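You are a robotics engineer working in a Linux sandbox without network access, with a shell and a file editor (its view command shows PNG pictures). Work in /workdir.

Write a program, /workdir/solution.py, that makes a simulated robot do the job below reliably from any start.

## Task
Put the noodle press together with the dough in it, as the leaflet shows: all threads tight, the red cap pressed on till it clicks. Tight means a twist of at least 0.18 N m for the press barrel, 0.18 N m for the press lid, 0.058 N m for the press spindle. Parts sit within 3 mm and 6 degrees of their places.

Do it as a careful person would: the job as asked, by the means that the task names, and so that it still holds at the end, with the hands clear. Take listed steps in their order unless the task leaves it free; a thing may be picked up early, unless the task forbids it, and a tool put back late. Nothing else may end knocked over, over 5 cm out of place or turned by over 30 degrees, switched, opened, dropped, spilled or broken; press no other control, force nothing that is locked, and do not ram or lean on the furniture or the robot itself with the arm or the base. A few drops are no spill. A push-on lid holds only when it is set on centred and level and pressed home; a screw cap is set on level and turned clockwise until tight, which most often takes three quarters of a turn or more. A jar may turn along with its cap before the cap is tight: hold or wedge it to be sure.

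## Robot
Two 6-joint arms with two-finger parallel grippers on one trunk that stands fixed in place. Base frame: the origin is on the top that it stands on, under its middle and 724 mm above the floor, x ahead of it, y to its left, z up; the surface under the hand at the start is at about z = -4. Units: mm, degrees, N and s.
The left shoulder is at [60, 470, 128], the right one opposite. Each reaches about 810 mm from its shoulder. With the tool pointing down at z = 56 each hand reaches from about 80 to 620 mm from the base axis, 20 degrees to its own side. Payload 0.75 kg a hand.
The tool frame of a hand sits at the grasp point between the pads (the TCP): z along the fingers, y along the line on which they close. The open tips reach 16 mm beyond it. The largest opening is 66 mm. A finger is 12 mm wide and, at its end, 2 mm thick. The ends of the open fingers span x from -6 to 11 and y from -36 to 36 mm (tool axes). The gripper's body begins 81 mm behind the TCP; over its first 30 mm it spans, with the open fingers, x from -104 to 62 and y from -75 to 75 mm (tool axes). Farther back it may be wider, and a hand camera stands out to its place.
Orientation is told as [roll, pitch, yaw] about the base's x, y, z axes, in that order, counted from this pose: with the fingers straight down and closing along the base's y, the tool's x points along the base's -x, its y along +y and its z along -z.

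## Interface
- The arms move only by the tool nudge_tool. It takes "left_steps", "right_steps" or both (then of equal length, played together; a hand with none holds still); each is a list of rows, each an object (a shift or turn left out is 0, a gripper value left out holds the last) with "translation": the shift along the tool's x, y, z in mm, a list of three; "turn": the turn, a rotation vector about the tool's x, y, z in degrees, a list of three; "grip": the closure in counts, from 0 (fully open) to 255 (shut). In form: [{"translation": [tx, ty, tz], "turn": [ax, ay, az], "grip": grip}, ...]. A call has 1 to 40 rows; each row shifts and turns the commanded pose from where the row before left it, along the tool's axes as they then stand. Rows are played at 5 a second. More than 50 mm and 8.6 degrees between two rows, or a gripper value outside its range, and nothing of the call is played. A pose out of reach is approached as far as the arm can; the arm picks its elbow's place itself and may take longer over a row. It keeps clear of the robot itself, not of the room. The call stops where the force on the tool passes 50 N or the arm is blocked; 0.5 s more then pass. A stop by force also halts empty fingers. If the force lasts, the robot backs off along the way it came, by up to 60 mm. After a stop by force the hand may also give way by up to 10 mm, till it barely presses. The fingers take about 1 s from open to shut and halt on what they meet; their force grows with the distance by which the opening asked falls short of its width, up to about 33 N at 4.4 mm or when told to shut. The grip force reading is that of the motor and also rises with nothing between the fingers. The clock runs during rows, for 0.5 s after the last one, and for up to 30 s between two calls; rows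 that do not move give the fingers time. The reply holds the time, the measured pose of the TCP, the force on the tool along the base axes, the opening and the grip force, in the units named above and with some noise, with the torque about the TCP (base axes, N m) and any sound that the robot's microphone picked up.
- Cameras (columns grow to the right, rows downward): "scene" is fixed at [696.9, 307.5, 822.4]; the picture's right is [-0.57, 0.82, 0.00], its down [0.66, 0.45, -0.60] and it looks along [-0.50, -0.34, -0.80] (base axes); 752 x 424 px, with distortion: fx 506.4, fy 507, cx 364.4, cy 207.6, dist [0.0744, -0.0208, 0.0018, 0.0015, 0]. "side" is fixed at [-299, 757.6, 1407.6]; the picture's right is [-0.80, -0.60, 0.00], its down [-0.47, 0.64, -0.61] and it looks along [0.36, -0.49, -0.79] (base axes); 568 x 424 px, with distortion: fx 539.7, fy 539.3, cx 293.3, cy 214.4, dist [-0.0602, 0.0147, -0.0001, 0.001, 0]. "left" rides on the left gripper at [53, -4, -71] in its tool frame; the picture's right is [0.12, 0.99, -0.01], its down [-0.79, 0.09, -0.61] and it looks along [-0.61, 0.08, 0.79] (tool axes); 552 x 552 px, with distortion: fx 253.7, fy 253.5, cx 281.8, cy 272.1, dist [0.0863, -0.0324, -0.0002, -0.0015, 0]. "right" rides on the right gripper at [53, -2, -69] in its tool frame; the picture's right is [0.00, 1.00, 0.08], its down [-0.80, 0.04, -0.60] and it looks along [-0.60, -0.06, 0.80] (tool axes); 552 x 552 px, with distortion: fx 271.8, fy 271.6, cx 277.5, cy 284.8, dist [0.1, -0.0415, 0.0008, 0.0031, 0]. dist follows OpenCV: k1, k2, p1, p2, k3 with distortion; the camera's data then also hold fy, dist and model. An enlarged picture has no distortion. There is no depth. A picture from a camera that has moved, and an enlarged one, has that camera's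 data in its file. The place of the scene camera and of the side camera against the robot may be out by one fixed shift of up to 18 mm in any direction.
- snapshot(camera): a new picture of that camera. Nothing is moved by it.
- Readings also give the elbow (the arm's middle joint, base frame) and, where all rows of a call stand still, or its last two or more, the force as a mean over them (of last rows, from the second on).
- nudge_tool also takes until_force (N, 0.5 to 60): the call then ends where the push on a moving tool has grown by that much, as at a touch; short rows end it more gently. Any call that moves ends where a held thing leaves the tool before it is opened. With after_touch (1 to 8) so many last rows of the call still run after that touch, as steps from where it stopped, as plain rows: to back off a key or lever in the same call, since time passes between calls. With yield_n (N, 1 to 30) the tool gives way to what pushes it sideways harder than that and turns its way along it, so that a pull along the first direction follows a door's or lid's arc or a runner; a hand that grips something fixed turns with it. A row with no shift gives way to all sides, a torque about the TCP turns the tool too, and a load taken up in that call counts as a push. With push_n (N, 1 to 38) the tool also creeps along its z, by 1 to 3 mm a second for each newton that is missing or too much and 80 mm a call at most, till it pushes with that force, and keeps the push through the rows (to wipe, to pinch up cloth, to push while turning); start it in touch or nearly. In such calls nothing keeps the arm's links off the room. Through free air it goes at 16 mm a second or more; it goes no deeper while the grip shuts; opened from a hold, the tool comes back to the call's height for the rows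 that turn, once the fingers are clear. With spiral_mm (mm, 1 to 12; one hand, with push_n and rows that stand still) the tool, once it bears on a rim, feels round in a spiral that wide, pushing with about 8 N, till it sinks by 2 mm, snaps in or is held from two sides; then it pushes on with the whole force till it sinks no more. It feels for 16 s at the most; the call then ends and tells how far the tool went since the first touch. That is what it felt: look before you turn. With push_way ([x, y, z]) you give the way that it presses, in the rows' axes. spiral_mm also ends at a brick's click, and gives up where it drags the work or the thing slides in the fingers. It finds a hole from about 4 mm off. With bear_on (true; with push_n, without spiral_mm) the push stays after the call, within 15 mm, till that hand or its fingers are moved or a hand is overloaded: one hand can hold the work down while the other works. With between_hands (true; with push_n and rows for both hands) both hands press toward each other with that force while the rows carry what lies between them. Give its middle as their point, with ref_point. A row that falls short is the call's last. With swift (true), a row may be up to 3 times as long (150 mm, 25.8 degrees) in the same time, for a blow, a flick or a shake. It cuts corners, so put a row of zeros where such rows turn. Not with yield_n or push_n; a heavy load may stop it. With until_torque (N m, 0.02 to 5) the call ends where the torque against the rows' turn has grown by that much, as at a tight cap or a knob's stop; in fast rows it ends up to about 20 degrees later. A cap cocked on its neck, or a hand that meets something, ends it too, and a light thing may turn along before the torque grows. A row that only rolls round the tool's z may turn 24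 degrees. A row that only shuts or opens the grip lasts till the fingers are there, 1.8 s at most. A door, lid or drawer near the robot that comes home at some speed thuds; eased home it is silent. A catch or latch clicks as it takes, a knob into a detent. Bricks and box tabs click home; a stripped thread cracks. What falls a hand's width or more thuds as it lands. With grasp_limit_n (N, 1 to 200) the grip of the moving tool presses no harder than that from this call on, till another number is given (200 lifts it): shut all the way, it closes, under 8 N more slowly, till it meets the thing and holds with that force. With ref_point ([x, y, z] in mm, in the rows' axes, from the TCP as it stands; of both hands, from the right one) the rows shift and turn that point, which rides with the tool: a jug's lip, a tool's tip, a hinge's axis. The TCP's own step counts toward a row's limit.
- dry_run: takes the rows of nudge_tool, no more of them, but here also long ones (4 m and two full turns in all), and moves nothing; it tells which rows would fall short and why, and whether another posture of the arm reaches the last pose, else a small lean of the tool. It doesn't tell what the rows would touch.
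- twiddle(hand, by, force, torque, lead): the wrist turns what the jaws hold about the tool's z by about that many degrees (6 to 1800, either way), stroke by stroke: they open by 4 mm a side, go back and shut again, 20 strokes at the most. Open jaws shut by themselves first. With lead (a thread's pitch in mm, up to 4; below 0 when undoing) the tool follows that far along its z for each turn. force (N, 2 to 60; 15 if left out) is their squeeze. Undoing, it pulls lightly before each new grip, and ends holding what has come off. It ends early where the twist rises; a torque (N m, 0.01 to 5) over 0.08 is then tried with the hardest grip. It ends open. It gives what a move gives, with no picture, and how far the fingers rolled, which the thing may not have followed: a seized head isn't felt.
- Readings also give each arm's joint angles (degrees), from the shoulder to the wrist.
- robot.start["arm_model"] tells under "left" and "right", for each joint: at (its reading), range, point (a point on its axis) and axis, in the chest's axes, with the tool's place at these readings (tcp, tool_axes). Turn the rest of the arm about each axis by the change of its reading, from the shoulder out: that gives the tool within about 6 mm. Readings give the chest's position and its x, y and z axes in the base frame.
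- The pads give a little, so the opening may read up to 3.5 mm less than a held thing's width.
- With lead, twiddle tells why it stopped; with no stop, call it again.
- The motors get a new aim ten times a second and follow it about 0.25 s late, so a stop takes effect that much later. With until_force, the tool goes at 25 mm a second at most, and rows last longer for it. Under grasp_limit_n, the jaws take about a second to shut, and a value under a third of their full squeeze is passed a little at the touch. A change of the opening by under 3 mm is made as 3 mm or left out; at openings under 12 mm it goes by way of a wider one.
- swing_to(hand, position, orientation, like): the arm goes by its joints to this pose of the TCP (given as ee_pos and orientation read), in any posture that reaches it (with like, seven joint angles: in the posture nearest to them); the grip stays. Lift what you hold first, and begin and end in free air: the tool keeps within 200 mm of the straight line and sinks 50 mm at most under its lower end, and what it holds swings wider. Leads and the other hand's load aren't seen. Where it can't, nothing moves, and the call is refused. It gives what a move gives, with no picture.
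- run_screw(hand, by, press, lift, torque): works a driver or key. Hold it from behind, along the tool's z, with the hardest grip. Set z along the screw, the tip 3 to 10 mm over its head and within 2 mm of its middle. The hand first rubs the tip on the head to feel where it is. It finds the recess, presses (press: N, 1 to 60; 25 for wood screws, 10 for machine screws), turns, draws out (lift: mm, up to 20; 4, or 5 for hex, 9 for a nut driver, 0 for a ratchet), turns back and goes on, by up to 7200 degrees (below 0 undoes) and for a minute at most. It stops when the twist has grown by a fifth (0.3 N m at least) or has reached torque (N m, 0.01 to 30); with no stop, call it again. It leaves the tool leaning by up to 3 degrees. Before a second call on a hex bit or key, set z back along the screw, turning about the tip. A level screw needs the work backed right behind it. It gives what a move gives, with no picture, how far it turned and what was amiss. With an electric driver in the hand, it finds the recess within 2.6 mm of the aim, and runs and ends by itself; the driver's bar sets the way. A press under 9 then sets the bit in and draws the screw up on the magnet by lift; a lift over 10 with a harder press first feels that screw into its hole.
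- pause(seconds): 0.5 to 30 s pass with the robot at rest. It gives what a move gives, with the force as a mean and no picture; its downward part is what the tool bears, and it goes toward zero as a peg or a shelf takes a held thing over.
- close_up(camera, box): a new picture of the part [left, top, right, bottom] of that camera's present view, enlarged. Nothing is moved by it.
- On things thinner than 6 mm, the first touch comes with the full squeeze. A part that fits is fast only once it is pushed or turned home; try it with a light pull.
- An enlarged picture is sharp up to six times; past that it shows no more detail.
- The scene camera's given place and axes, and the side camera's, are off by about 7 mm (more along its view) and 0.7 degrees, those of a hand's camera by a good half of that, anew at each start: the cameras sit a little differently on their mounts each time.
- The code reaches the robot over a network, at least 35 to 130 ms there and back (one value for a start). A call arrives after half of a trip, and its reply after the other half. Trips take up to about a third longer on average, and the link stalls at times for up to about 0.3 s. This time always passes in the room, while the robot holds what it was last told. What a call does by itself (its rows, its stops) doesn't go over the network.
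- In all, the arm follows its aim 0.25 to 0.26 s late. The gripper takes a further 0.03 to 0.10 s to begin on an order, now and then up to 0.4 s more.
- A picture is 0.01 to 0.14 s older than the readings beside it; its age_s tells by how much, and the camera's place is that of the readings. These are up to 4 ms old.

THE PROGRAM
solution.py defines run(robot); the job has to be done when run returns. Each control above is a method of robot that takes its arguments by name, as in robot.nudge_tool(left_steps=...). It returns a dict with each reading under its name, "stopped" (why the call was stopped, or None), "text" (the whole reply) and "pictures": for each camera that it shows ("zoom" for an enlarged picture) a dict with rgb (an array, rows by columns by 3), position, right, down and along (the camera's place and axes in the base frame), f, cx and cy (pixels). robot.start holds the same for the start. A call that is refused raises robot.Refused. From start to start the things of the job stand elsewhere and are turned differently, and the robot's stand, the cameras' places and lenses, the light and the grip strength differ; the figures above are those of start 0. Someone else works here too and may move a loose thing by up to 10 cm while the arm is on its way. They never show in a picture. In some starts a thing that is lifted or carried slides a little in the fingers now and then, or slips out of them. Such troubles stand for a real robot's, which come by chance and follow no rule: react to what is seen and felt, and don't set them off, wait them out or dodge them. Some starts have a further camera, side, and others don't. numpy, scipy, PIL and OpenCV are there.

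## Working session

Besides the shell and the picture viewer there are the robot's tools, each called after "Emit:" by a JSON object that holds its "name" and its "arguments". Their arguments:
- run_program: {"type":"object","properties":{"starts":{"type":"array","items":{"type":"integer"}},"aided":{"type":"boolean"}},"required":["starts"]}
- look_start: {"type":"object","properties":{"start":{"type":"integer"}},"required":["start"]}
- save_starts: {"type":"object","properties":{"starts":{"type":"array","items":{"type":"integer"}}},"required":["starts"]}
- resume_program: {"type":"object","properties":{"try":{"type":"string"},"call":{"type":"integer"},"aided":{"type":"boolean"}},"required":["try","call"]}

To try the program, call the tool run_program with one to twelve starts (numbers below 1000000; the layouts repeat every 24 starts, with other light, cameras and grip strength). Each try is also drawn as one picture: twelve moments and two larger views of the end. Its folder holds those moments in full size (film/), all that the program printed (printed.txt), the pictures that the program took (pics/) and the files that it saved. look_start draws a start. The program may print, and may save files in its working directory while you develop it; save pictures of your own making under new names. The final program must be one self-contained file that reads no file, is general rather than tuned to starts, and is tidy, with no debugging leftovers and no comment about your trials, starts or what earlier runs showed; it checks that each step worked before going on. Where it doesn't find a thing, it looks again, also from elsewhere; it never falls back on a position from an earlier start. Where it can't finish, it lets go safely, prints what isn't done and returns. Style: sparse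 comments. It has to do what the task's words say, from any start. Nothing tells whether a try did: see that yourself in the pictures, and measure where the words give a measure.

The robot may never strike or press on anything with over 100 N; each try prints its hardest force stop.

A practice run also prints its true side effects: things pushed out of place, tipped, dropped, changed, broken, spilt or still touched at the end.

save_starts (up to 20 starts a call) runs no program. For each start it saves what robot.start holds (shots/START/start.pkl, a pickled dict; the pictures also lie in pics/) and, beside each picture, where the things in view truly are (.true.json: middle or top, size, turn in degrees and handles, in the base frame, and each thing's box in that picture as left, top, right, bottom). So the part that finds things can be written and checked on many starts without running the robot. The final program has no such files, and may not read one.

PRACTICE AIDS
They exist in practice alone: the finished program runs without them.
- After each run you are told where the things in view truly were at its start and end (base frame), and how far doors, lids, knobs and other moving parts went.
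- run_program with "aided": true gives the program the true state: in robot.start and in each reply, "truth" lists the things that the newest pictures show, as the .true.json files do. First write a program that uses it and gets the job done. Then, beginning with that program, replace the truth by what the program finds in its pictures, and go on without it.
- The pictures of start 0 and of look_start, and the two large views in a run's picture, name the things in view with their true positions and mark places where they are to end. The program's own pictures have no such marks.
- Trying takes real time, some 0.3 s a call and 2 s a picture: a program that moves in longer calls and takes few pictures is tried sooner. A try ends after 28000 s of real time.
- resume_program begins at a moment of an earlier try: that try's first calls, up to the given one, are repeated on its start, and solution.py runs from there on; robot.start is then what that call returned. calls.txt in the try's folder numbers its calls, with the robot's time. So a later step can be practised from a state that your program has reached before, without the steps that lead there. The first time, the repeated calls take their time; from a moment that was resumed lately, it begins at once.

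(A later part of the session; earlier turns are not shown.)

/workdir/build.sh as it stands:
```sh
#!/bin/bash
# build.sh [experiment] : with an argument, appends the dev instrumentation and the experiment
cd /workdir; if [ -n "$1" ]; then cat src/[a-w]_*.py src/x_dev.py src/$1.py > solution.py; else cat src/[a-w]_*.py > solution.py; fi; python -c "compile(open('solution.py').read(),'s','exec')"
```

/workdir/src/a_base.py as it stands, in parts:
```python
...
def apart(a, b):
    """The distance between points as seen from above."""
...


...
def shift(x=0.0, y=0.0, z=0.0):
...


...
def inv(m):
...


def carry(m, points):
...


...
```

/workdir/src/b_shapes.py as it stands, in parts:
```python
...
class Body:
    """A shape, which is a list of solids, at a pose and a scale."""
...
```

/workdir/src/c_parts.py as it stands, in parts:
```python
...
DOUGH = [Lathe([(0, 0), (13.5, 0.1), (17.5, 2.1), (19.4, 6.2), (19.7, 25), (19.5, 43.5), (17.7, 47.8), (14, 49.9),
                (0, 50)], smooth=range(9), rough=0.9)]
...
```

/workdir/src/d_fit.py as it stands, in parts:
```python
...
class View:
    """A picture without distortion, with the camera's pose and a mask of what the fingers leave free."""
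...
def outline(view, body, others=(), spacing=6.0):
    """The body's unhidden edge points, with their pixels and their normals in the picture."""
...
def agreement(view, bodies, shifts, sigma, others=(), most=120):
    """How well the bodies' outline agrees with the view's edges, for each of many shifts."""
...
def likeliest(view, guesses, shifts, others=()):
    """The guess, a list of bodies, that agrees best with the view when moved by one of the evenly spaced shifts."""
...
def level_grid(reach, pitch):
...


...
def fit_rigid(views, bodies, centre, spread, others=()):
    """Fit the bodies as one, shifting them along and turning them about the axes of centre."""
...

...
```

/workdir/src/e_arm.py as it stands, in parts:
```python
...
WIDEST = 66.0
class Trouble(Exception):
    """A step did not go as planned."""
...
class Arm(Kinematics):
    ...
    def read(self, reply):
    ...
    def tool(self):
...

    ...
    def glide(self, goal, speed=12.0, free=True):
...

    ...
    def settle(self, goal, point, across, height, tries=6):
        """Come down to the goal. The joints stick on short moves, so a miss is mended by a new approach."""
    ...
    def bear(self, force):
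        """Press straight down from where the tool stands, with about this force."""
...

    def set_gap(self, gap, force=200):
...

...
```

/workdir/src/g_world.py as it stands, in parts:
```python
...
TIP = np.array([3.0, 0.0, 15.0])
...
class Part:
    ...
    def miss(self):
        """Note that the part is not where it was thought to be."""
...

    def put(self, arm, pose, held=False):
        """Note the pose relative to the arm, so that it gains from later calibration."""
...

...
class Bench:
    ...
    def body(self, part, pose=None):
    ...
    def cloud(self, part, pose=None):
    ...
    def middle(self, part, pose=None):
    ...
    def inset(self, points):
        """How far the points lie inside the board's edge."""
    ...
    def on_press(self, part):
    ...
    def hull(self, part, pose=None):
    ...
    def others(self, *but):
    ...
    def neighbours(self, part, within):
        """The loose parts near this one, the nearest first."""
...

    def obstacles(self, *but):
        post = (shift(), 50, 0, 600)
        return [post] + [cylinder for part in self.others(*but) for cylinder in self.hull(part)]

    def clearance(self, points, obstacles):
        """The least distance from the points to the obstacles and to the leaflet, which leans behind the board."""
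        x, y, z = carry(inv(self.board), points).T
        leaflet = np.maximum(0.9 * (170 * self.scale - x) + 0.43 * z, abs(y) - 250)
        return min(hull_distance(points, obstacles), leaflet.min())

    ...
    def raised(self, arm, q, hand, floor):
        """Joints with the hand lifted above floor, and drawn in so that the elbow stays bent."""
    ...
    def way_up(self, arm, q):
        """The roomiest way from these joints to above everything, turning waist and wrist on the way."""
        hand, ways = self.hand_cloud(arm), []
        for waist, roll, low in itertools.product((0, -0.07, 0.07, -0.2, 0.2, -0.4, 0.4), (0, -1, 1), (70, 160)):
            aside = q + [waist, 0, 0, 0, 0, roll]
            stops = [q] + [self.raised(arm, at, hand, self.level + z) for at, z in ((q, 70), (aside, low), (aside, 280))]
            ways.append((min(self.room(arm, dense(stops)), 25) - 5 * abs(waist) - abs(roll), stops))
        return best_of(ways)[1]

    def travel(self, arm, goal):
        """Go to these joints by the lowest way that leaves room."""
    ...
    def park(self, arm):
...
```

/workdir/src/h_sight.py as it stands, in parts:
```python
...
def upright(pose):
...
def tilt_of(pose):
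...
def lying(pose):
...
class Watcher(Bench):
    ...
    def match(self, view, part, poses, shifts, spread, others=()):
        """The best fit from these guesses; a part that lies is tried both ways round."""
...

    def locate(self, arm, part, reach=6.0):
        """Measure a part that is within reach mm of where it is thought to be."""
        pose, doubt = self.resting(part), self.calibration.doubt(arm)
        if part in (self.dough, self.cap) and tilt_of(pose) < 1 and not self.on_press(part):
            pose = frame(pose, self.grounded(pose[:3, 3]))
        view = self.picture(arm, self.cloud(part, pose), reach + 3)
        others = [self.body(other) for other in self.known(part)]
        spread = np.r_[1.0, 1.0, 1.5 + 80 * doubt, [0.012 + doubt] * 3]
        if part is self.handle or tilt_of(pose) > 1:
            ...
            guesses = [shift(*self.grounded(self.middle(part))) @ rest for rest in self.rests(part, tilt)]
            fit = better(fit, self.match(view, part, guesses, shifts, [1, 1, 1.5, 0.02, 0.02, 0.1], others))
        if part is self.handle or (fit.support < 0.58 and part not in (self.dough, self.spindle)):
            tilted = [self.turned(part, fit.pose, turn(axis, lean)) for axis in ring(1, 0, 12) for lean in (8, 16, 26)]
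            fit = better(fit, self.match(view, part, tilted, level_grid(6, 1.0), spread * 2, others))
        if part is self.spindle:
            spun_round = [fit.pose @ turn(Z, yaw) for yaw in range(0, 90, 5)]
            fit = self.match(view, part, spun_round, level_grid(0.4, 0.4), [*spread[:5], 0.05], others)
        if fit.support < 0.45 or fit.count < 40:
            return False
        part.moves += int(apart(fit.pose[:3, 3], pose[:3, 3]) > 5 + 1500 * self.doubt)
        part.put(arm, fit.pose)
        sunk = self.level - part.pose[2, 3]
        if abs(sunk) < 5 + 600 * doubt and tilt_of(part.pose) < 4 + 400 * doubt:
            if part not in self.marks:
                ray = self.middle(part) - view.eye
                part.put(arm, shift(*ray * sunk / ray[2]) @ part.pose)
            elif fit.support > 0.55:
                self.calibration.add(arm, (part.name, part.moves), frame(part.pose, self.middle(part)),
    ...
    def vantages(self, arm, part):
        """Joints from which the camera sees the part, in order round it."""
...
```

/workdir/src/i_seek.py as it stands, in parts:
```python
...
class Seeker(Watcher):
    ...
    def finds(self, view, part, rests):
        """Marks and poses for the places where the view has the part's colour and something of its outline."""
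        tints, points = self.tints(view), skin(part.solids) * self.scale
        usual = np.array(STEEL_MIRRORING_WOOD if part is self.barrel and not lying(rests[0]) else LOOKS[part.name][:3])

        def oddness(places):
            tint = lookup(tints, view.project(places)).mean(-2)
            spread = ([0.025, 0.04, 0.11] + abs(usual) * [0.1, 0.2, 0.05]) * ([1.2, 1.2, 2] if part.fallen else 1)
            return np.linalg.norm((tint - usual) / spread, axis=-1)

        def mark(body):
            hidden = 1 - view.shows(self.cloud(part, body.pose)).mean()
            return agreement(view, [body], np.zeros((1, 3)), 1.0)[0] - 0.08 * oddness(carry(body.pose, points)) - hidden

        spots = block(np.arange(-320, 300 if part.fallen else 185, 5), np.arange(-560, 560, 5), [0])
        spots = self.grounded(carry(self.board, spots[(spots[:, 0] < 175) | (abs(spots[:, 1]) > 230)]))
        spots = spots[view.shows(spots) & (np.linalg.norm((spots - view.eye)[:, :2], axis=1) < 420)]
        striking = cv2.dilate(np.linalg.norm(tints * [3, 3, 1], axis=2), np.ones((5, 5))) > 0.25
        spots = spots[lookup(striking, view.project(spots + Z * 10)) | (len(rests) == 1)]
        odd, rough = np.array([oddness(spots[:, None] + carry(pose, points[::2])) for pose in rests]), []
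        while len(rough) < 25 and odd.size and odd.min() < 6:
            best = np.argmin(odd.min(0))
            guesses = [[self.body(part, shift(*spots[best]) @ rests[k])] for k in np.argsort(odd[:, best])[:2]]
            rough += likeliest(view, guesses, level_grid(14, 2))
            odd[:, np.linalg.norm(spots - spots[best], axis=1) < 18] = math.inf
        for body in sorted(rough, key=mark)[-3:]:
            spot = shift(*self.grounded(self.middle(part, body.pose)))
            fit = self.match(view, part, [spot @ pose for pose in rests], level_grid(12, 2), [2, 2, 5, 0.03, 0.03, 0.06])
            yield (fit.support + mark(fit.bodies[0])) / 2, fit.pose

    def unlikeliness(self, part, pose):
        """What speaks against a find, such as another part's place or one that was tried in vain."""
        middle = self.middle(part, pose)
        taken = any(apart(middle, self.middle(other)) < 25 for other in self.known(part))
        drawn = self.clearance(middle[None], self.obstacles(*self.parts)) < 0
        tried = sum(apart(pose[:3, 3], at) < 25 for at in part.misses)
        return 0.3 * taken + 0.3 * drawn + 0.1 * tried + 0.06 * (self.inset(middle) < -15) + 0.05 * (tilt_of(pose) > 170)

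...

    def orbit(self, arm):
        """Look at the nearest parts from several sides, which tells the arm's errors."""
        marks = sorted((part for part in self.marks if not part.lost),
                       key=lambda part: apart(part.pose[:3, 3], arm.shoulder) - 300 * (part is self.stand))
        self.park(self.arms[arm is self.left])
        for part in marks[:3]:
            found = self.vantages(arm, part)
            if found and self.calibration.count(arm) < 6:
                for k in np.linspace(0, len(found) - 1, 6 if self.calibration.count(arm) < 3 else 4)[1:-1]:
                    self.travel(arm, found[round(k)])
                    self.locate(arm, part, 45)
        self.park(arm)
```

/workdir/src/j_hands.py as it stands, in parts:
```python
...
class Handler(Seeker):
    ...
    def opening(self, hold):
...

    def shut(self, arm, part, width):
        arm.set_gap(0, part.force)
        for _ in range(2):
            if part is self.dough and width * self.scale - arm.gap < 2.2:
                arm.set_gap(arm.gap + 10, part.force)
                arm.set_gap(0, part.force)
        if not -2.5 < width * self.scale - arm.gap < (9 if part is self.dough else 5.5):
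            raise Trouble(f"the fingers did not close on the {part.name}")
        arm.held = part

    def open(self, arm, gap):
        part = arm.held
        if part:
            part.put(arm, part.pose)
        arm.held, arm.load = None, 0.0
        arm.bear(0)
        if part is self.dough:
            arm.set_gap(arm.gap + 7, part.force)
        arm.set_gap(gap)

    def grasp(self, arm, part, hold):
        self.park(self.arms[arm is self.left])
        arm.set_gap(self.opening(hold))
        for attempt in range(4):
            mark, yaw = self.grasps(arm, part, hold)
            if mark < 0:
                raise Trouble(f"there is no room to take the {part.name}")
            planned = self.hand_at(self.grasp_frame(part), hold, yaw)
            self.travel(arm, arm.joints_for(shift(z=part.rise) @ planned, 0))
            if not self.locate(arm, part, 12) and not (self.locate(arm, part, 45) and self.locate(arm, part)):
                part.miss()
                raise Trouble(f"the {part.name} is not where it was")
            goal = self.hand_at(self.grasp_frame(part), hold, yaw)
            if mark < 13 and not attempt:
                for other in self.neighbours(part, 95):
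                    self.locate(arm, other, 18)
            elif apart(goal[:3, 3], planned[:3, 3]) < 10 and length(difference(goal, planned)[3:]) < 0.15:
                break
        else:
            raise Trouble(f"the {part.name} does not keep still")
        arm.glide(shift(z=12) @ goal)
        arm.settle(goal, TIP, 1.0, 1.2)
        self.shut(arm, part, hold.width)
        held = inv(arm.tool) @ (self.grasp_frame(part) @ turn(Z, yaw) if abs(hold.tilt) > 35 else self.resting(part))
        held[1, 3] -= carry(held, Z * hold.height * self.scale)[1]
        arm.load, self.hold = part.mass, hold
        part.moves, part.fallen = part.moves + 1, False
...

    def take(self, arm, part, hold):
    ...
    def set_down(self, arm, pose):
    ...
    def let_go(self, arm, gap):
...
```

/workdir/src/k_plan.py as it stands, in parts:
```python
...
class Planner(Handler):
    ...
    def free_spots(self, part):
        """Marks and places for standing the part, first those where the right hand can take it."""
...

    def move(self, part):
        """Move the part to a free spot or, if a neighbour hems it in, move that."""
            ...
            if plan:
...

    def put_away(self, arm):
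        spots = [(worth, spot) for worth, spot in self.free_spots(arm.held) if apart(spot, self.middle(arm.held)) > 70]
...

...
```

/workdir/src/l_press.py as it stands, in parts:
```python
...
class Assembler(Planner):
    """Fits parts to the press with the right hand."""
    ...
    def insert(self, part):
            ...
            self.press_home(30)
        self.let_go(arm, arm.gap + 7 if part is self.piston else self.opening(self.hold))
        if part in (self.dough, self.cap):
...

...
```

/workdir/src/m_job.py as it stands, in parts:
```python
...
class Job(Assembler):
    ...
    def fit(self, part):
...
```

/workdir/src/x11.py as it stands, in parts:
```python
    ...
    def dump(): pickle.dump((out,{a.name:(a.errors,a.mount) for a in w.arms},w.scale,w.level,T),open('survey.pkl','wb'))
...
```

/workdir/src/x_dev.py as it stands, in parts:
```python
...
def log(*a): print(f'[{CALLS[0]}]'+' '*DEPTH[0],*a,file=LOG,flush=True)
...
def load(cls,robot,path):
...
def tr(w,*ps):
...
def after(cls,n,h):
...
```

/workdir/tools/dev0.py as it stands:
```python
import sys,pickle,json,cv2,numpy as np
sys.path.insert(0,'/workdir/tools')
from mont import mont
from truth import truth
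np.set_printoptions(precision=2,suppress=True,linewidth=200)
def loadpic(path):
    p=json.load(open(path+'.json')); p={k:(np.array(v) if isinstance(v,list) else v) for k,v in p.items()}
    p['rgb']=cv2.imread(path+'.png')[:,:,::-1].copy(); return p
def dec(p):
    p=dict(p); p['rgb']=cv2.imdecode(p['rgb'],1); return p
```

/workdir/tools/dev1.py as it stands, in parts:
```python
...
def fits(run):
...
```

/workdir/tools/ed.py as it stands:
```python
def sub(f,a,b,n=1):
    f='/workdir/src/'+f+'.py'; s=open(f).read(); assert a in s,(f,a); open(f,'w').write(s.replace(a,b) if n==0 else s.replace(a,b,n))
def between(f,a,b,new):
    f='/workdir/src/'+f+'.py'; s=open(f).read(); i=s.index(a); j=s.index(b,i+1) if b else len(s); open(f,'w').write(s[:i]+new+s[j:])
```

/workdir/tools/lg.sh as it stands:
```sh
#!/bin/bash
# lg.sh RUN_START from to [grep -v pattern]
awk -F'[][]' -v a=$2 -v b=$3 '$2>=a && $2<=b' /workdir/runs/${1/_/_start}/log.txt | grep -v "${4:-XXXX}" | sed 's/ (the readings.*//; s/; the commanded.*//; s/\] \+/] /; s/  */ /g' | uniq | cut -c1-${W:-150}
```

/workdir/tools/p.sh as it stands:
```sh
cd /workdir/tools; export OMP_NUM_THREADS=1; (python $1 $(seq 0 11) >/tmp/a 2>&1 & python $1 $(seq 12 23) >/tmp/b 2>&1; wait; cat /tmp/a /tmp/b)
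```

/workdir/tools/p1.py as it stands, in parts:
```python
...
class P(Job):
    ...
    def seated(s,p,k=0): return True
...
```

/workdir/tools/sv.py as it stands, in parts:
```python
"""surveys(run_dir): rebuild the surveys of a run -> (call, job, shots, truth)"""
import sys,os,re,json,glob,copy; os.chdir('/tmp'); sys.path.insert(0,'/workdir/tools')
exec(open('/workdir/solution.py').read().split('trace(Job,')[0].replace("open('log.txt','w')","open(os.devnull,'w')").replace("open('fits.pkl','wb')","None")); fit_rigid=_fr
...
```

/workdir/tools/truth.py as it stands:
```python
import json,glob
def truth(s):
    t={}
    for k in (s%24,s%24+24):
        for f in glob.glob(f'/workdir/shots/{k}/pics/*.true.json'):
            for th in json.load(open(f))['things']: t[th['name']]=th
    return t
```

```bash
cd /workdir && grep -h DROP runs/031_*/log.txt | sed 's/.*DROP //' | sort -s -k1,1 | paste - - | column -t -s$'\t'; for s in 112 111 113; do echo $s; grep "find dough\|take .* dough\|gap (0,3)\|TRUE dough\|!!" runs/031_start$s/log.txt | uniq | sed 's/F\[.*\] gap/ gap/; s/\] \+/] /' | awk '/!!/{n++} n<5' | tail -12 | cut -c1-120; done
```

```text
112
[253] !! the fingers did not close on the dough
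[274] take right dough (36,39,0,0,3.00)
[285] gap (0,3) <[264.4 -99.8 137.3] z[0.1 0. ] h-120>  gap 0.0 12.1N
[285] !! the fingers did not close on the dough
[306] take right dough (36,39,0,0,3.00)
[313] gap (0,3) <[264.  -98.8 136.4] z[-0.3  0.1] h-120>  gap 0.0 0.0N
[313] !! the fingers did not close on the dough
[334] take right dough (36,39,0,0,3.00)
[345] gap (0,3) <[ 262.6 -100.4  136.3] z[-0.2 -0.2] h-120>  gap 0.0 8.8N
[345] !! the fingers did not close on the dough
[366] take right dough (36,39,0,0,3.00)
[375] gap (0,3) <[264.5 -99.7 136. ] z[-0.1 -0.3] h-120>  gap 0.0 17.7N
111
[249] TRUE dough [447.0, -217.0, 29.0] -136.0 90 
[249] take right dough (40,39,0,0,3.00)
[255] gap (0,3) <[ 352.6 -130.1  137.5] z[-0.2 -0.1] h-140>  gap 0.0 0.1N
[255] !! the fingers did not close on the dough
[282] take right dough (40,39,0,0,3.00)
[293] gap (0,3) <[ 350.7 -130.1  136.2] z[-0.2 -0.2] h-140>  gap 0.0 25.9N
[293] !! the fingers did not close on the dough
[314] take right dough (40,39,0,0,3.00)
[325] gap (0,3) <[ 350.7 -130.8  137.1] z[-0.3 -0.5] h-140>  gap 0.0 26.1N
[325] !! the fingers did not close on the dough
[346] take right dough (40,39,0,0,3.00)
[355] gap (0,3) <[ 352.6 -130.6  139.1] z[-0.2 -0.3] h-140>  gap 0.0 25.8N
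113
[299] !! the fingers did not close on the dough
[320] take right dough (36,39,0,0,3.00)
[327] gap (0,3) <[ 364.  -162.2  132. ] z[-0.2 -0.3] h-140>  gap 0.0 8.7N
[327] !! the fingers did not close on the dough
[348] take right dough (36,39,0,0,3.00)
[355] gap (0,3) <[ 365.  -163.9  132.4] z[-0.3 -0.4] h-140>  gap 0.0 9.5N
[355] !! the fingers did not close on the dough
[376] take right dough (36,39,0,0,3.00)
[383] gap (0,3) <[ 365.4 -163.1  131.5] z[-0.3 -0.2] h-140>  gap 0.0 8.2N
[383] !! the fingers did not close on the dough
[404] take right dough (36,39,0,0,3.00)
[411] gap (0,3) <[ 366.2 -162.8  132.5] z[-0.4  0. ] h-140>  gap 0.0 11.1Nbash: column: command not found
```

```bash
cd /workdir && grep -h DROP runs/031_*/log.txt | sed 's/.*DROP //; s/\.0 / /g' | sort -s -k1,1 | paste -d'|' - - ; for s in 108 112 111 113 97 91; do echo $s; awk '/DROP/{n=NR} {a[NR]=$0} END{for(i=n+1;i<=NR;i++)print a[i]}' runs/031_start$s/log.txt | awk '/SAVED die/{n=0;delete b} {b[++n]=$0} END{for(i=1;i<=n;i++)print b[i]}' | grep "TRUE d\|gap (66\|!!" | sed 's/F\[.*\] gap/ gap/; s/\] \+/] /' | awk '/!!/{n++} n<1' | tail -5 | cut -c1-100; done
```

```text
0 0.66 0.09 0.66 0.84 42 -1 0 3.8 4.6 -80 -0.8 -0.8|0 -1.06 -0.34 -1.3 -0.35 41 -1 0 3 4.7 -55 -0.4 -1.2
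0 0.11 -1.6 -0.07 -1.39 42 1 0 4 4.9 -83 -1.1 -0.1|0 -2.4 -1.73 -4.49 -2.01 45.01 -2 0 3.6 5.3 14 -0.6 -0.9
0 -1.76 0.35 -0.76 -0.67 42 0 0 2.3 1.5 72 0.1 1.4|0 0.95 -0.08 -0.36 0.09 44 -3 0 4.5 5.4 79 1.3 0.6
0 0.91 0.42 0.05 0.07 41 0 0 4.7 4.6 -1 -0.1 -0.1|0 1.55 0.21 0.15 0.17 41 0 0 3.1 2.4 0 -1 -1.0
0 5.18 2.93 3.77 2.15 41.98 1 0 4.2 3.9 -1 -2.4 -0.9|0 0.56 -0.5 0.21 0.16 40 0 0 3.4 4.3 54 -0.4 -0.3
0 -0.65 0.45 -0.02 -0.18 40 0 0 4.9 4.7 71 -2 1.2|0 -0.76 0 -0.5 -0.58 43 0 0 4.9 5 71 -1.1 0.6
0 -0.53 -0.19 -0.19 0.1 40 0 0 4.9 5.4 71 -1.1 -0.1|1 -1.86 0.34 0.34 0.98 40 3 0 3.2 3.5 -75 -1.6 -1.5
1 0.75 -1.19 -0.61 -0.9 44 1 0 3 4.5 -50 -0.1 -0.9|1 7.18 0.47 9.44 -123.6 120.52 -112 0 5.6 5.1 -73 -0.4 0.4
1 -0.11 0.2 0.42 -0.01 45 -1 0 4 4.9 13 -1.2 -0.9|1 1.57 4.5 0.9 4.84 43.01 -9 0 3.8 3.8 77 -0.3 1.6
1 0.99 -0.01 0.48 -0.04 43 -2 0 3.4 3.8 81 -2.2 0.1|1 -0.48 0.25 2.36 0.7 40.99 -1 1 4.2 3.9 0 -2.5 -0.8
1 -2.62 1.78 -1.26 1.57 42 -4 0 4.5 5.2 1 -2.3 -0.8|1 -1.9 -0.72 -1.69 -1.14 39 -2 0 5 5.2 0 -0.4 -1.0
1 4.44 -2.9 2.78 -3.29 41.97 5 0 3.4 4.2 54 -0.9 1.2|1 -0.89 -1.95 -1.18 -2.26 41.98 1 0 4.9 4.7 71 -0.9 0.4
1 -1.7 2.34 -1.25 2.8 42.01 2 0 4.9 4.6 71 -0.7 -0.5|1 7.91 -0.2 109.53 -108.29 122.66 -169 0 3 2.6 71 -1 0.1
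2 -2.78 2.24 -2.17 3.18 33.97 0 0 4.2 4.2 -68 -0.4 -2.0|2 -0.14 -0.42 -0.49 -0.74 39 -1 0 3.8 4.7 12 -0.5 -1.1
2 -1.06 0.17 -0.24 -0.1 37 0 0 2.6 1.8 72 -1 0.2|2 -0.89 -0.16 -2.4 -0.77 36.98 -2 0 3.8 4.9 84 2.6 2.2
2 -1.34 -0.81 -0.18 0.19 34 1 0 4.5 4.6 -1 -1.1 -1.7|2 -0.73 -0.37 0.15 -0.1 34 0 0 3.9 3.2 0 -2.5 -1.9
2 -0.36 0.25 0.04 0.01 36 0 0 5 5.3 -1 -1.5 -1.4|2 1.21 1.24 0.12 1.31 37 2 0 3.7 4.8 60 -0.7 0.9
2 -0.5 1.47 0.69 0.55 36 -6 0 5.3 5.3 72 -0.6 -0.5|2 2.33 -2.51 1.85 -3.54 35.01 -1 0 3 2.3 72 -0.1 -1.7
3 -1.45 -3.3 -0.93 -1.82 44 -1 0 2.4 3.2 -62 -0.3 -0.9|3 7.67 0.31 -102.42 -130.25 126.18 -33 0 3.5 4.2 11 0.1 -0.8
3 0.87 0.59 1.27 0.03 41 -4 0 4.2 4.5 77 0.2 -0.1|3 10.08 0.99 34.91 -127.96 124.88 74 0 2.6 3.3 87 1.1 0.3
3 -0.88 0.56 0.08 0.16 42 0 0 5 5.2 -1 -0.9 -0.9|3 -1.23 0.75 0.16 -0.05 40 -1 0 4.7 4.8 0 -3.2 -1.2
3 10.47 1.7 -0.45 -113.13 123.04 6 0 4.7 5 1 -1.1 -0.7|3 2.04 -2.07 1.15 -3.05 41.99 3 0 3.4 4.5 63 -0.6 1.0
3 0.08 0.78 0.65 0.75 41 4 0 3.4 3.2 68 -0.6 -0.8|3 0.37 0 0.07 -0.12 41 0 0 2.6 1.6 72 -2.3 -0.3
4 0.08 -0.56 -0.16 -0.83 41 -1 0 2.3 2.9 -59 -0.8 -1.0|4 1.49 -1.02 1.37 -1.38 42 -3 0 3.8 4.1 77 0.1 -0.1
4 -0.08 0.31 0.59 0.62 40 -1 0 4.2 4.1 1 -0.5 -0.6|4 -0.61 -0.51 -0.27 1.35 41 0 0 4.7 5.1 0 -0.3 -2.0
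4 0.69 0.22 1.12 -0.08 42.01 4 0 4.1 3.8 67 0.5 -0.1|4 -3.71 1.88 -2.65 1.71 42 0 0 4.9 4.6 71 -0.9 -0.8
4 -1.5 0.42 -0.6 0.5 41 0 0 4.9 4.6 71 -2.1 1.3|
108
[300] TRUE dough [247.0, -60.0, 106.0] 23.0 0 
112
111
113
97
91
```

```bash
cd /workdir; ls runs/030_start112 | grep -v '^o0' ; ls runs/030_start112/pics | tail -4; ls runs/030_start112/film | tail -5; grep "TT dough\|TT piston\|TT lid\|TT cap" runs/030_start112/log.txt runs/030_start114/log.txt runs/025_start73/log.txt runs/029_start98/log.txt | cut -c6-; for r in 030_start112 030_start114 025_start73 029_start98; do grep "TRUE dough" runs/$r/log.txt | tail -2; done
```

```text
calls.txt
film
film.png
fits.pkl
log.txt
pics
printed.txt
solution.py
state_barrel.pkl
state_cap.pkl
state_die.pkl
state_dough.pkl
state_handle.pkl
state_lid.pkl
state_piston.pkl
state_ready.pkl
state_spindle.pkl
627_zoom.json
627_zoom.png
628_scene.json
628_scene.png
07_548s.png
08_680s.png
09_825s.png
10_1053s.png
11_1107s.png
030_start112/log.txt:[351]  TT dough off [ 3. -2.] tilt 0 dz -0.9 stand [263.0, -81.0, 46.0] 66.0
030_start112/log.txt:[373]  TT piston off [0. 0.] tilt 0 dz -0.9 stand [263.0, -81.0, 46.0] 66.0
030_start112/log.txt:[440]  TT lid off [0. 0.] tilt 0 dz -0.3 stand [263.0, -81.0, 46.0] 66.0
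030_start112/log.txt:[587]  TT cap off [0. 0.] tilt 0 dz 0.3 stand [263.0, -81.0, 46.0] 66.0
030_start114/log.txt:[289]  TT dough off [3. 1.] tilt 0 dz 0.6 stand [260.0, -87.0, 46.0] -153.0
030_start114/log.txt:[388]  TT piston off [0. 0.] tilt 0 dz -0.5 stand [260.0, -87.0, 46.0] -153.0
030_start114/log.txt:[462]  TT lid off [0. 0.] tilt 0 dz 0.3 stand [260.0, -87.0, 46.0] -153.0
030_start114/log.txt:[661]  TT cap off [0. 0.] tilt 0 dz 0.6 stand [260.0, -87.0, 46.0] -153.0
025_start73/log.txt:[264]  TT dough off [-4.  0.] tilt 0 dz 0.1 stand [413.0, -197.0, 38.0] -55.0
025_start73/log.txt:[320]  TT piston off [0. 0.] tilt 0 dz -0.3 stand [413.0, -197.0, 38.0] -55.0
025_start73/log.txt:[389]  TT lid off [0. 0.] tilt 0 dz 0.4 stand [412.0, -197.0, 38.0] -55.0
025_start73/log.txt:[620]  TT cap off [0. 0.] tilt 0 dz 0.2 stand [412.0, -197.0, 38.0] -55.0
029_start98/log.txt:[310]  TT dough off [ 0. -3.] tilt 0 dz -0.7 stand [270.0, -100.0, 47.0] 5.0
029_start98/log.txt:[354]  TT piston off [0. 0.] tilt 0 dz -1.2 stand [270.0, -100.0, 47.0] 5.0
029_start98/log.txt:[422]  TT lid off [0. 0.] tilt 0 dz 0.2 stand [270.0, -100.0, 47.0] 3.0
[344]   TRUE dough [263.0, -80.0, 157.0] 62.0 0 
[346]    TRUE dough [266.0, -83.0, 112.0] 65.0 0 
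[282]   TRUE dough [260.0, -87.0, 154.0] 151.0 0 
[284]    TRUE dough [263.0, -86.0, 110.0] 151.0 0 
[258]   TRUE dough [412.0, -196.0, 143.0] 98.0 0 
[260]    TRUE dough [409.0, -197.0, 103.0] 99.0 0 
[304]   TRUE dough [270.0, -99.0, 156.0] -29.0 0 
[306]    TRUE dough [270.0, -103.0, 113.0] -15.0 0 
```

```bash
cd /workdir && ls runs/030_start112/pics | sed 's/^[0-9]*_//' | sort | uniq -c; head -c 600 runs/030_start112/pics/628_scene.json; echo; tail -3 runs/025_start73/printed.txt | cut -c1-300; ls runs/*.txt runs/*.json 2>/dev/null | head
```

```text
      1 left.json
      1 left.png
      1 right.json
      1 right.png
      9 scene.json
      9 scene.png
      1 side.json
      1 side.png
    148 zoom.json
    148 zoom.png
{"position": [482.5, 739.9, 697.5], "right": [-0.9771, 0.2127, 0.0], "down": [0.136, 0.6247, -0.7689], "along": [-0.1636, -0.7513, -0.6394], "f": 498.7, "cx": 384.4, "cy": 208.7, "fy": 498.9, "dist": [0.0402, -0.0171, 0.0011, -0.0003, 0], "model": "radial", "age_s": 0.032}
Setback: the right arm was stopped: stopped in row 7 (right hand): the held thing left the tool; the commanded pose is now the measured one
The noodle press is assembled.
calls 628 real 1550
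```

```bash
cd /workdir/tools && cat > /tmp/d7.py <<'E'
import sys,re; sys.path.insert(0,'/workdir/tools')
from dev1 import *
import glob,pickle,os
out=[]
for d in sorted(glob.glob('/workdir/runs/02[89]_*')+glob.glob('/workdir/runs/03[01]_*')):
    L=open(d+'/log.txt').read().split('\n'); F=fits(d.split('/')[-1])
    T=[(int(m[1]),np.array(eval(m[2]))) for l in L for m in [re.match(r'\[(\d+)\].*TRUE dough (\[.*?\])',l)] if m]
    sb=[int(l[1:l.index(']')]) for l in L if 'SEAT barrel' in l]; n={}
    for f in F:
        keep={k:f[k] for k in('jpg','free','f','c','pose','call')}; keep['d']=d[-12:]
        if f['nfirst']==['DOUGH'] and f['spread'][1]==1:
            b=f['bodies'][0]; mid=carry(b.pose,Z*24); t=[x for c,x in T if c<=f['call']]; good=not t or apart(mid,t[-1])<18
            kind=('barrel' if mid[2]>80 and '031_' not in d else 'die' if mid[2]>80 else 'lying' if lying(b.pose) else 'board')+'+-'[not good]
            n[kind]=n.get(kind,0)+1
            if n[kind]<4: out.append(dict(keep,kind=kind,b=(b.pose,b.scale),support=f['support'],others=[(k,o.pose) for k,o in zip(f['nothers'],f['others'])]))
        if f['nfirst']==['BARREL'] and f['call'] in sb:
            b=f['bodies'][0]; v=f['view'](); oth=f['others']+[b]; p=upright(b.pose)@shift(z=18*b.scale)
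            g=likeliest(v,[[Body(DOUGH,p,b.scale)]],level_grid(8,1),oth); fit=fit_rigid([v],g,shift(*carry(p,Z*24)),[1,1,1.6,.014,.014,.014],oth)
            out.append(dict(keep,kind='barrel-',b=(fit.pose,b.scale),support=fit.support,others=[(k,o.pose) for k,o in zip(f['nothers']+['BARREL'],oth)]))
pickle.dump(out,open('/tmp/dl.pkl','wb'))
E
python /tmp/d7.py; cat > /tmp/d8.py <<'E'
import sys,re; sys.path.insert(0,'/workdir/tools')
from dev1 import *
import pickle
D=pickle.load(open('/tmp/dl.pkl','rb')); R={}; ims={}
for f in D:
    v=View(cv2.imdecode(f['jpg'],1)[:,:,::-1].copy(),f['f'],f['c'],f['pose'],cv2.imdecode(f['free'],0)); b=Body(DOUGH,*f['b']); oth=[Body(globals()[k],p,b.scale) for k,p in f['others']]
    R.setdefault(f['kind'],[]).append([f['support'],agreement(v,[b],np.zeros((1,3)),3.0,oth)[0]])
    im=v.rgb[:,:,::-1].copy()
    for u in outline(v,b,oth,12)[1]: cv2.circle(im,tuple(np.rint(u).astype(int).tolist()),2,(0,255,0),-1)
    ims.setdefault(f['kind'],[]).append(cv2.resize(im[::-1,::-1],(240,240),interpolation=cv2.INTER_AREA))
for k,r in sorted(R.items()): print(k,len(r),*np.percentile(r,[0,10,50,90,100],axis=0).T.round(2))
cv2.imwrite('/tmp/m.jpg',np.vstack([np.hstack(ims['barrel+'][0:10:2]),np.hstack(ims['barrel+'][10:20:2]),np.hstack(ims['barrel-'][0:20:4])]))
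E
python /tmp/d8.py
```

```text
barrel+ 23 [0.89 0.9  0.92 0.94 0.95] [0.61 0.64 0.7  0.75 0.82]
barrel- 24 [0.31 0.37 0.61 0.9  0.92] [-0.05 -0.03  0.1   0.71  0.73]
board+ 88 [0.25 0.85 0.9  0.93 0.96] [0.15 0.54 0.73 0.82 0.86]
board- 7 [0.05 0.06 0.1  0.17 0.17] [0.03 0.03 0.07 0.17 0.24]
die+ 17 [0.88 0.89 0.9  0.92 0.92] [0.54 0.54 0.6  0.68 0.69]
die- 15 [0.62 0.67 0.76 0.85 0.87] [0.44 0.45 0.53 0.6  0.73]
lying+ 13 [0.24 0.46 0.58 0.96 0.96] [0.24 0.3  0.34 0.87 0.88]
```

View /tmp/m.jpg

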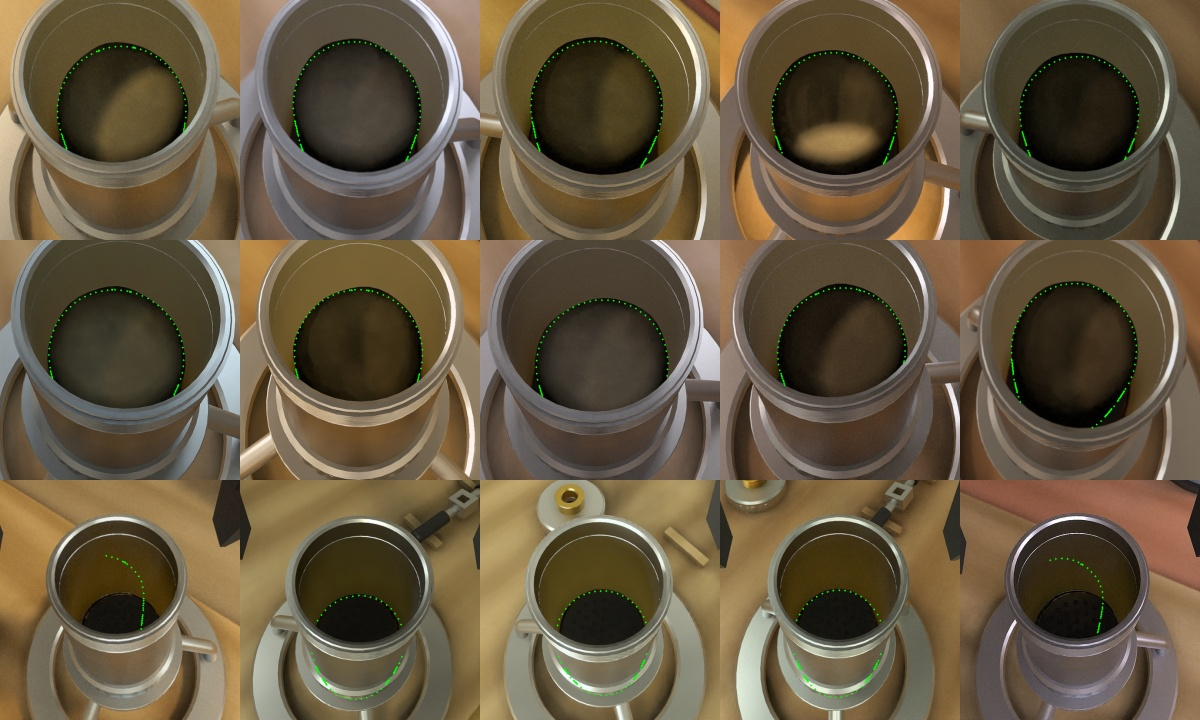

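```bash
cd /workdir && grep -c "TRUE board" runs/0{27,28,29,30,31}_*/log.txt | grep -v ":0"; grep -n -B12 -m1 "TRUE board" runs/031_start113/log.txt | sed 's/\] \+/] /' | cut -c1-150
```

```text
runs/029_start101/log.txt:1
runs/030_start113/log.txt:1
runs/031_start113/log.txt:1
111-[94] glide miss [-0.86  0.11 -0.92] <[381.8  23.8  88. ] z[10.  16.9] h-120> F[4.3, 7.0, 1.3] M[-0.1, 0.09, -0.13] gap 65.7 0.1N
112-[94] settle True 3 [-0.86  0.11 -0.92 -0.01  0.2   0.19]
113-[95] gap (0,200) <[381.2  24.   87.9] z[ 9.8 17. ] h-120> F[4.1, 5.36, 1.11] M[0.21, 0.3, 0.24] gap 50.9 33.4N
114-[96] TRUE stand [388.0, -147.0, 46.0] 153.0 0 
115-[96] TRUE die [193.0, 275.0, 15.0] 72.0 0 
116-[96] TRUE dough [352.0, 249.0, 34.0] -168.0 0 
117-[96] TRUE piston [180.0, 42.0, 23.0] -92.0 0 
118-[96] TRUE handle [292.0, -288.0, 24.0] -89.0 15 
119-[96] TRUE barrel [266.0, -2.0, 56.0] 80.0 0 
120-[96] TRUE lid [435.0, 168.0, 25.0] 97.0 0 
121-[96] TRUE spindle [394.0, -307.0, 54.0] -33.0 0 
122-[96] TRUE cap [230.0, -103.0, 18.0] -104.0 0 
123:[96] TRUE board [327.0, -46.0, 15.0] -89.0 0 
```

```bash
cd /workdir/tools && grep -h "TRUE board" ../runs/029_start101/log.txt ../runs/030_start113/log.txt; python - <<'E'
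from ed import *
between('j_hands','    def shut','    def grasp(','''    def shut(self, arm, part, width):
        arm.set_gap(0, part.force)
        for _ in range(2):
            if part is self.dough and width * self.scale - arm.gap < 2.2:
                arm.set_gap(arm.gap + 10, part.force)
                arm.set_gap(0, part.force)
        if arm.gap < width / 3:
            part.miss()
        if not -2.5 < width * self.scale - arm.gap < (9 if part is self.dough else 5.5):
            raise Trouble(f"the fingers did not close on the {part.name}")
        arm.held = part

    def open(self, arm, gap):
        if arm.held:
            arm.held.put(arm, arm.held.pose)
        arm.held, arm.load = None, 0.0
        arm.bear(0)
        arm.set_gap(gap)

''')
sub('l_press','self.let_go(arm, arm.gap + 7 if part is self.piston else self.opening(self.hold))','self.let_go(arm, {self.piston: arm.gap + 7, self.dough: WIDEST}.get(part, self.opening(self.hold)))')
sub('h_sight','''        if fit.support < 0.45 or fit.count < 40:
            return False
        part.moves''','''        if not self.credible(part, fit):
            return False
        part.moves''')
sub('h_sight','''    def locate(self, arm, part''','''    def credible(self, part, fit):
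        """The dough's soft outline fits many things, so more is asked of it, and it cannot lie in the barrel's wall."""
        if part is self.dough and self.on_press(part):
            x, y, z = carry(inv(self.stand.pose), fit.pose[:3, 3])
            if math.hypot(x, y) > 6 and z < (part.entry - 15) * self.scale:
                return False
        return fit.count >= 40 and fit.support > (0.68 if part is self.dough else 0.45)

    def locate(self, arm, part''')
sub('h_sight','''        if fit.support < 0.45 or fit.count < 40:
            return False
        self.stand.put''','''        if not self.credible(self.stand, fit):
            return False
        self.stand.put''')
sub('i_seek','''            fit = self.match(view, part, [spot @ pose for pose in rests], level_grid(12, 2), [2, 2, 5, 0.03, 0.03, 0.06])
            yield (fit.support + mark(fit.bodies[0])) / 2, fit.pose
''','''            guesses = [spot @ pose for pose in rests]
            fit = self.match(view, part, guesses, level_grid(12, 2), [2, 2, 5, 0.03, 0.03, 0.06])
            sunk = max(0, spot[2, 3] - self.cloud(part, fit.pose)[:, 2].min() - 600 * self.doubt)
            ray = spot[:3, 3] - view.eye
            yield (fit.support + mark(fit.bodies[0])) / 2, shift(*ray * sunk / ray[2]) @ fit.pose
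''')
sub('i_seek','''            return agreement(view, [body], np.zeros((1, 3)), 1.0)[0] - 0.08 * oddness(carry(body.pose, points)) - hidden''','''            alike = agreement(view, [body], np.zeros((1, 3)), 1.0)[0]
            return alike - 0.08 * oddness(carry(body.pose, points)) - hidden''')
sub('i_seek','''        return 0.3 * taken + 0.3 * drawn + 0.1 * tried + 0.06 * (self.inset(middle) < -15) + 0.05 * (tilt_of(pose) > 170)''','''        beside, capsized = self.inset(middle) < -15, tilt_of(pose) > 170
        return 0.3 * taken + 0.3 * drawn + 0.1 * tried + 0.06 * beside + 0.05 * capsized''')
sub('i_seek','''    def orbit(self, arm):''','''    def inspect(self, part):
        """Take a closer look at the part with the nearer arm."""
        arm = min(self.arms, key=lambda each: apart(each.shoulder, self.middle(part)))
        self.park(self.arms[arm is self.left])
        found = self.vantages(arm, part)
        if found:
            self.travel(arm, found[len(found) // 2])
            if not self.locate(arm, part, 25):
                part.miss()
                raise Trouble(f"the {part.name} is not where it was")

    def orbit(self, arm):''')
sub('g_world','''            stops = [q] + [self.raised(arm, at, hand, self.level + z) for at, z in ((q, 70), (aside, low), (aside, 280))]
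''','''            legs = (q, 70), (aside, low), (aside, 280)
            stops = [q] + [self.raised(arm, at, hand, self.level + floor) for at, floor in legs]
''')
between('k_plan','    def move(self','    def put_away','''    def move(self, part, inspected=False):
        """Move the part to a free spot or, if a neighbour hems it in, move that."""
        for thing in [part] * (part is not self.stand) + self.neighbours(part, 130) * inspected:
            plan = self.plan(thing, [(worth, spot) for worth, spot in self.free_spots(thing)
                                     if thing is part or apart(spot, self.middle(part)) > 135])
            if plan:
                arm, hold, pose = plan
                self.take(arm, thing, hold)
                return self.set_down(arm, pose)
        if inspected:
            raise Trouble(f"there is no way to move the {part.name}")
        self.inspect(part)
        self.move(part, inspected=True)

''')
E
cd ..; W=140 tools/lg.sh 030_112 60 104 'fit s\|settle\|glide\|locate\|find [^b]'; W=140 tools/lg.sh 030_114 300 313 'settle\|glide'
```

```text
[130]    TRUE board [359.0, -12.0, 9.0] -92.0 0 
[92]    TRUE board [328.0, -41.0, 15.0] -89.0 0 
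[61] find barrel [-1. -1. 4.] tilt 93/93 marks 0.57 0.31 234
[61] scale 0.962 0.961 level 12.7 [11.0, 82.0] <[340.3 -2.3 0. ] z[0. 0.] h4>
[61] SAVED ready call 61 real 248
[61] fit die
[61] place_stand
[61] site [257.46 -98.93 12.69]
[61] move barrel
[61] take left barrel (50,54,93.03,10,3.00)
[63] gap (66.00) <[448.7 221.1 300.7] z[13.8 -0. ] h0> F[-9.35, 5.88, -6.93] M[0.08, 0.02, 0.16] gap 66.0 0.1N
[64] TRUE barrel [218.0, 361.0, 39.0] 114.0 93 
[66] !! the barrel is not where it was
[66] come_clear
[68] gap (78.00) <[284.8 372.9 95.7] z[0.1 0.1] h-173> F[-0.73, 1.54, -0.29] M[-0.02, 0.12, -0.06] gap 66.0 0.0N
[72] gap (78.00) <[ 336.7 -429.2 259.2] z[0.5 1.5] h-176> F[1.1, 0.06, 0.75] M[-0.07, 0.06, 0.08] gap 66.0 0.0N
[74] survey
[86] find barrel [-1. -1. 2.] tilt 92/93 marks 0.57 0.41 370
[86] fit die
[86] place_stand
[86] site [257.46 -98.93 12.69]
[86] move barrel
[86] take left barrel (60,54,44.22,10,3.00)
[88] gap (66.00) <[450.6 220. 300.8] z[13.7 -0. ] h-0> F[-10.07, 6.63, -7.71] M[-0.04, 0.06, 0.1] gap 66.0 0.1N
[91] ## nudge_tool left hand out of reach, approached as far as the arm can: row 3 (row 3: the arm would meet the robot's body; short by 4.0
[92] ## nudge_tool left hand out of reach, approached as far as the arm can: row 2 (row 2: the arm would meet the robot's body; short by 6.0
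[93] ## nudge_tool left hand out of reach, approached as far as the arm can: row 2 (row 2: the arm would meet the robot's body; short by 3.0
[94] ## nudge_tool left hand out of reach, approached as far as the arm can: row 5 (row 5: the arm would meet the robot's body; short by 4.0
[95] ## nudge_tool left hand out of reach, approached as far as the arm can: row 2 (row 2: the arm would meet the robot's body; short by 4.0
[96] ## nudge_tool left hand out of reach, approached as far as the arm can: row 5 (row 5: the arm would meet the robot's body; short by 4.0
[97] ## nudge_tool left hand out of reach, approached as far as the arm can: row 2 (row 2: the arm would meet the robot's body; short by 4.0
[98] ## nudge_tool left hand out of reach, approached as far as the arm can: row 6 (row 6: the arm would meet the robot's body; short by 4.0
[99] ## nudge_tool left hand out of reach, approached as far as the arm can: row 3 (row 3: the arm would meet the robot's body; short by 5.0
[100] ## nudge_tool left hand out of reach, approached as far as the arm can: row 5 (row 5: the arm would meet the robot's body; short by 5.
[101] ## nudge_tool left hand out of reach, approached as far as the arm can: row 3 (row 3: the arm would meet the robot's body; short by 5.
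[102] ## nudge_tool left hand out of reach, approached as far as the arm can: row 5 (row 5: the arm would meet the robot's body; short by 4.
[103] TRUE barrel [221.0, 355.0, 38.0] 114.0 92 
[103] gap (0,200) <[214.5 352.7 83. ] z[40.7 16.9] h-156> F[-0.67, -1.08, 15.76] M[-0.01, -0.09, 0.0] gap 0.0 24.8N
[103] !! the fingers did not close on the barrel
[103] come_clear
[300] fit s=0.84 n=294 [ 0.47 -0.03 0.07 -0.1 0.21 0. ] <[253.9 284.2 34.7] z[ 0.3 -0.6] h-1>
[300] held True <[ 3.1 0. 29.3] z[-0.3 -0.2] h141>
[300] set_down left <[234.1 75.4 11.2] z[0. 0.] h-80>
[301] TRUE piston [235.0, 71.0, 51.0] 115.0 0 
[302] fit s=0.86 n=293 [ 0. 0. 0.03 0.06 0.01 -0. ] <[232.8 75.8 38.4] z[-0.2 -0. ] h-41>
[302] held True <[ 3.1 0. 29.4] z[-0.3 -0.1] h141>
[303] TRUE piston [236.0, 71.0, 33.0] 115.0 0 
[304] TRUE piston [237.0, 71.0, 24.0] 115.0 0 
[304] let_go left 29.08
[306] gap (29.08) <[236.1 72.6 40.6] z[ 0.2 -0.3] h100> F[1.3, -2.36, 0.81] M[0.08, 0.1, -0.02] gap 28.8 0.1N
[307] locate left piston 10
[308] fit s=0.75 n=444 [ 0.23 -0.01 0.22 0.08 0.01 -0. ] <[234.7 75.6 11.4] z[ 0. -0.1] h-41>
[308] -> locate True
[308] take right piston (15.50,14,0,0,3.00)
[310] gap (29.08) <[ 336.2 -421.6 261.6] z[-0.2 5.2] h-176> F[5.13, 1.2, 3.19] M[-0.1, 0.06, 0.05] gap 28.6 0.0N
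[311] locate right piston 12
[312] fit s=0.69 n=445 [ 0.13 -0.31 0.02 -0.16 0.22 -0. ] <[234.8 76.1 11.3] z[0.2 0.2] h-41>
[312] -> locate True
[312] !! there is no room to take the piston
[312] come_clear
```

```bash
cd /workdir && grep -h -o "## nudge_tool [a-z]* hand[^0-9]*row [0-9]* (row [0-9]*: [^;)]*" runs/0{25,27,28,29,30,31}_*/log.txt | sed 's/row [0-9]*//g' | sort | uniq -c; grep -c "would meet" runs/0{25,27,28,29,30,31}_*/log.txt | grep -v ":0"; grep -h -A1 "would meet" runs/0{25,27,28,29,30}_*/log.txt | grep -o "<\[.*>" | awk 'NR%5==1' | head
```

```text
     12 ## nudge_tool left hand out of reach, approached as far as the arm can:  (: the arm would meet the robot's body
runs/030_start112/log.txt:12
<[207.7 353.1  74.2] z[39.3 17.1] h-157>
<[208.5 354.5  74.9] z[39.3 17.2] h-157>
<[208.9 355.1  74.6] z[39.2 17.4] h-156>
```

View /workdir/start0/pics/000_side.png

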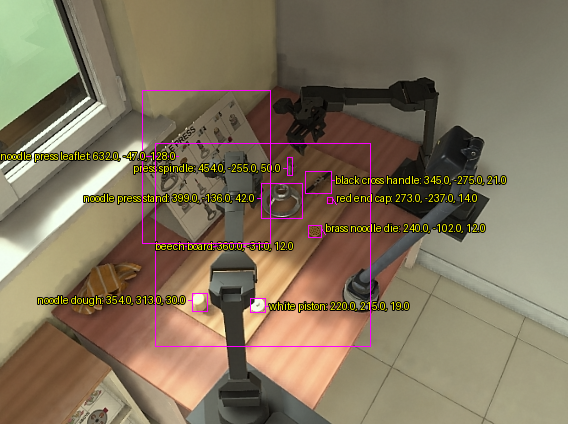

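```bash
cd /workdir/tools && python - <<'E'
from ed import *
between('g_world','    def obstacles','    def clearance','''    def obstacles(self, *but):
        robot = [(shift(), 50, 0, 600)] + [(shift(*arm.shoulder), 105, -200, 25) for arm in self.arms]
        return robot + [cylinder for part in self.others(*but) for cylinder in self.hull(part)]

''')
sub('j_hands','''            if mark < 13 and not attempt:
                for other in self.neighbours(part, 95):
                    self.locate(arm, other, 18)
            elif apart(goal''','''            near = self.neighbours(part, 95) if mark < 13 and not attempt else []
            for other in near:
                self.locate(arm, other, 18)
            if not near and apart(goal''')
E
bash p.sh p1.py | grep -c '!!!'; cd ..; cat > src/x15.py <<'E'
_carrying=Assembler.carrying; _offset=Assembler.offset; _letgo=Job.let_go
def let_go(w,a,g):
    p=a.held
    if p is w.dough and w.on_press(p):
        a.glide(shift(z=9)@a.tool,6); goal=shift(z=-9)@a.tool@shift(3.0,0,0); a.settle(goal,TIP,.6,2)
        _letgo(w,a,g); p.put(a,w.stand.pose@shift(z=80*w.scale))
        for k in range(4): w.seated(p); tr(w,p); a.robot.pause(seconds=30); a.robot.pause(seconds=30)
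    else: _letgo(w,a,g)
Job.let_go=let_go
after(Job,'join',lambda w,p:w.dough in w.press and tr(w,w.dough))
E
./build.sh x15
```

```text
0
```

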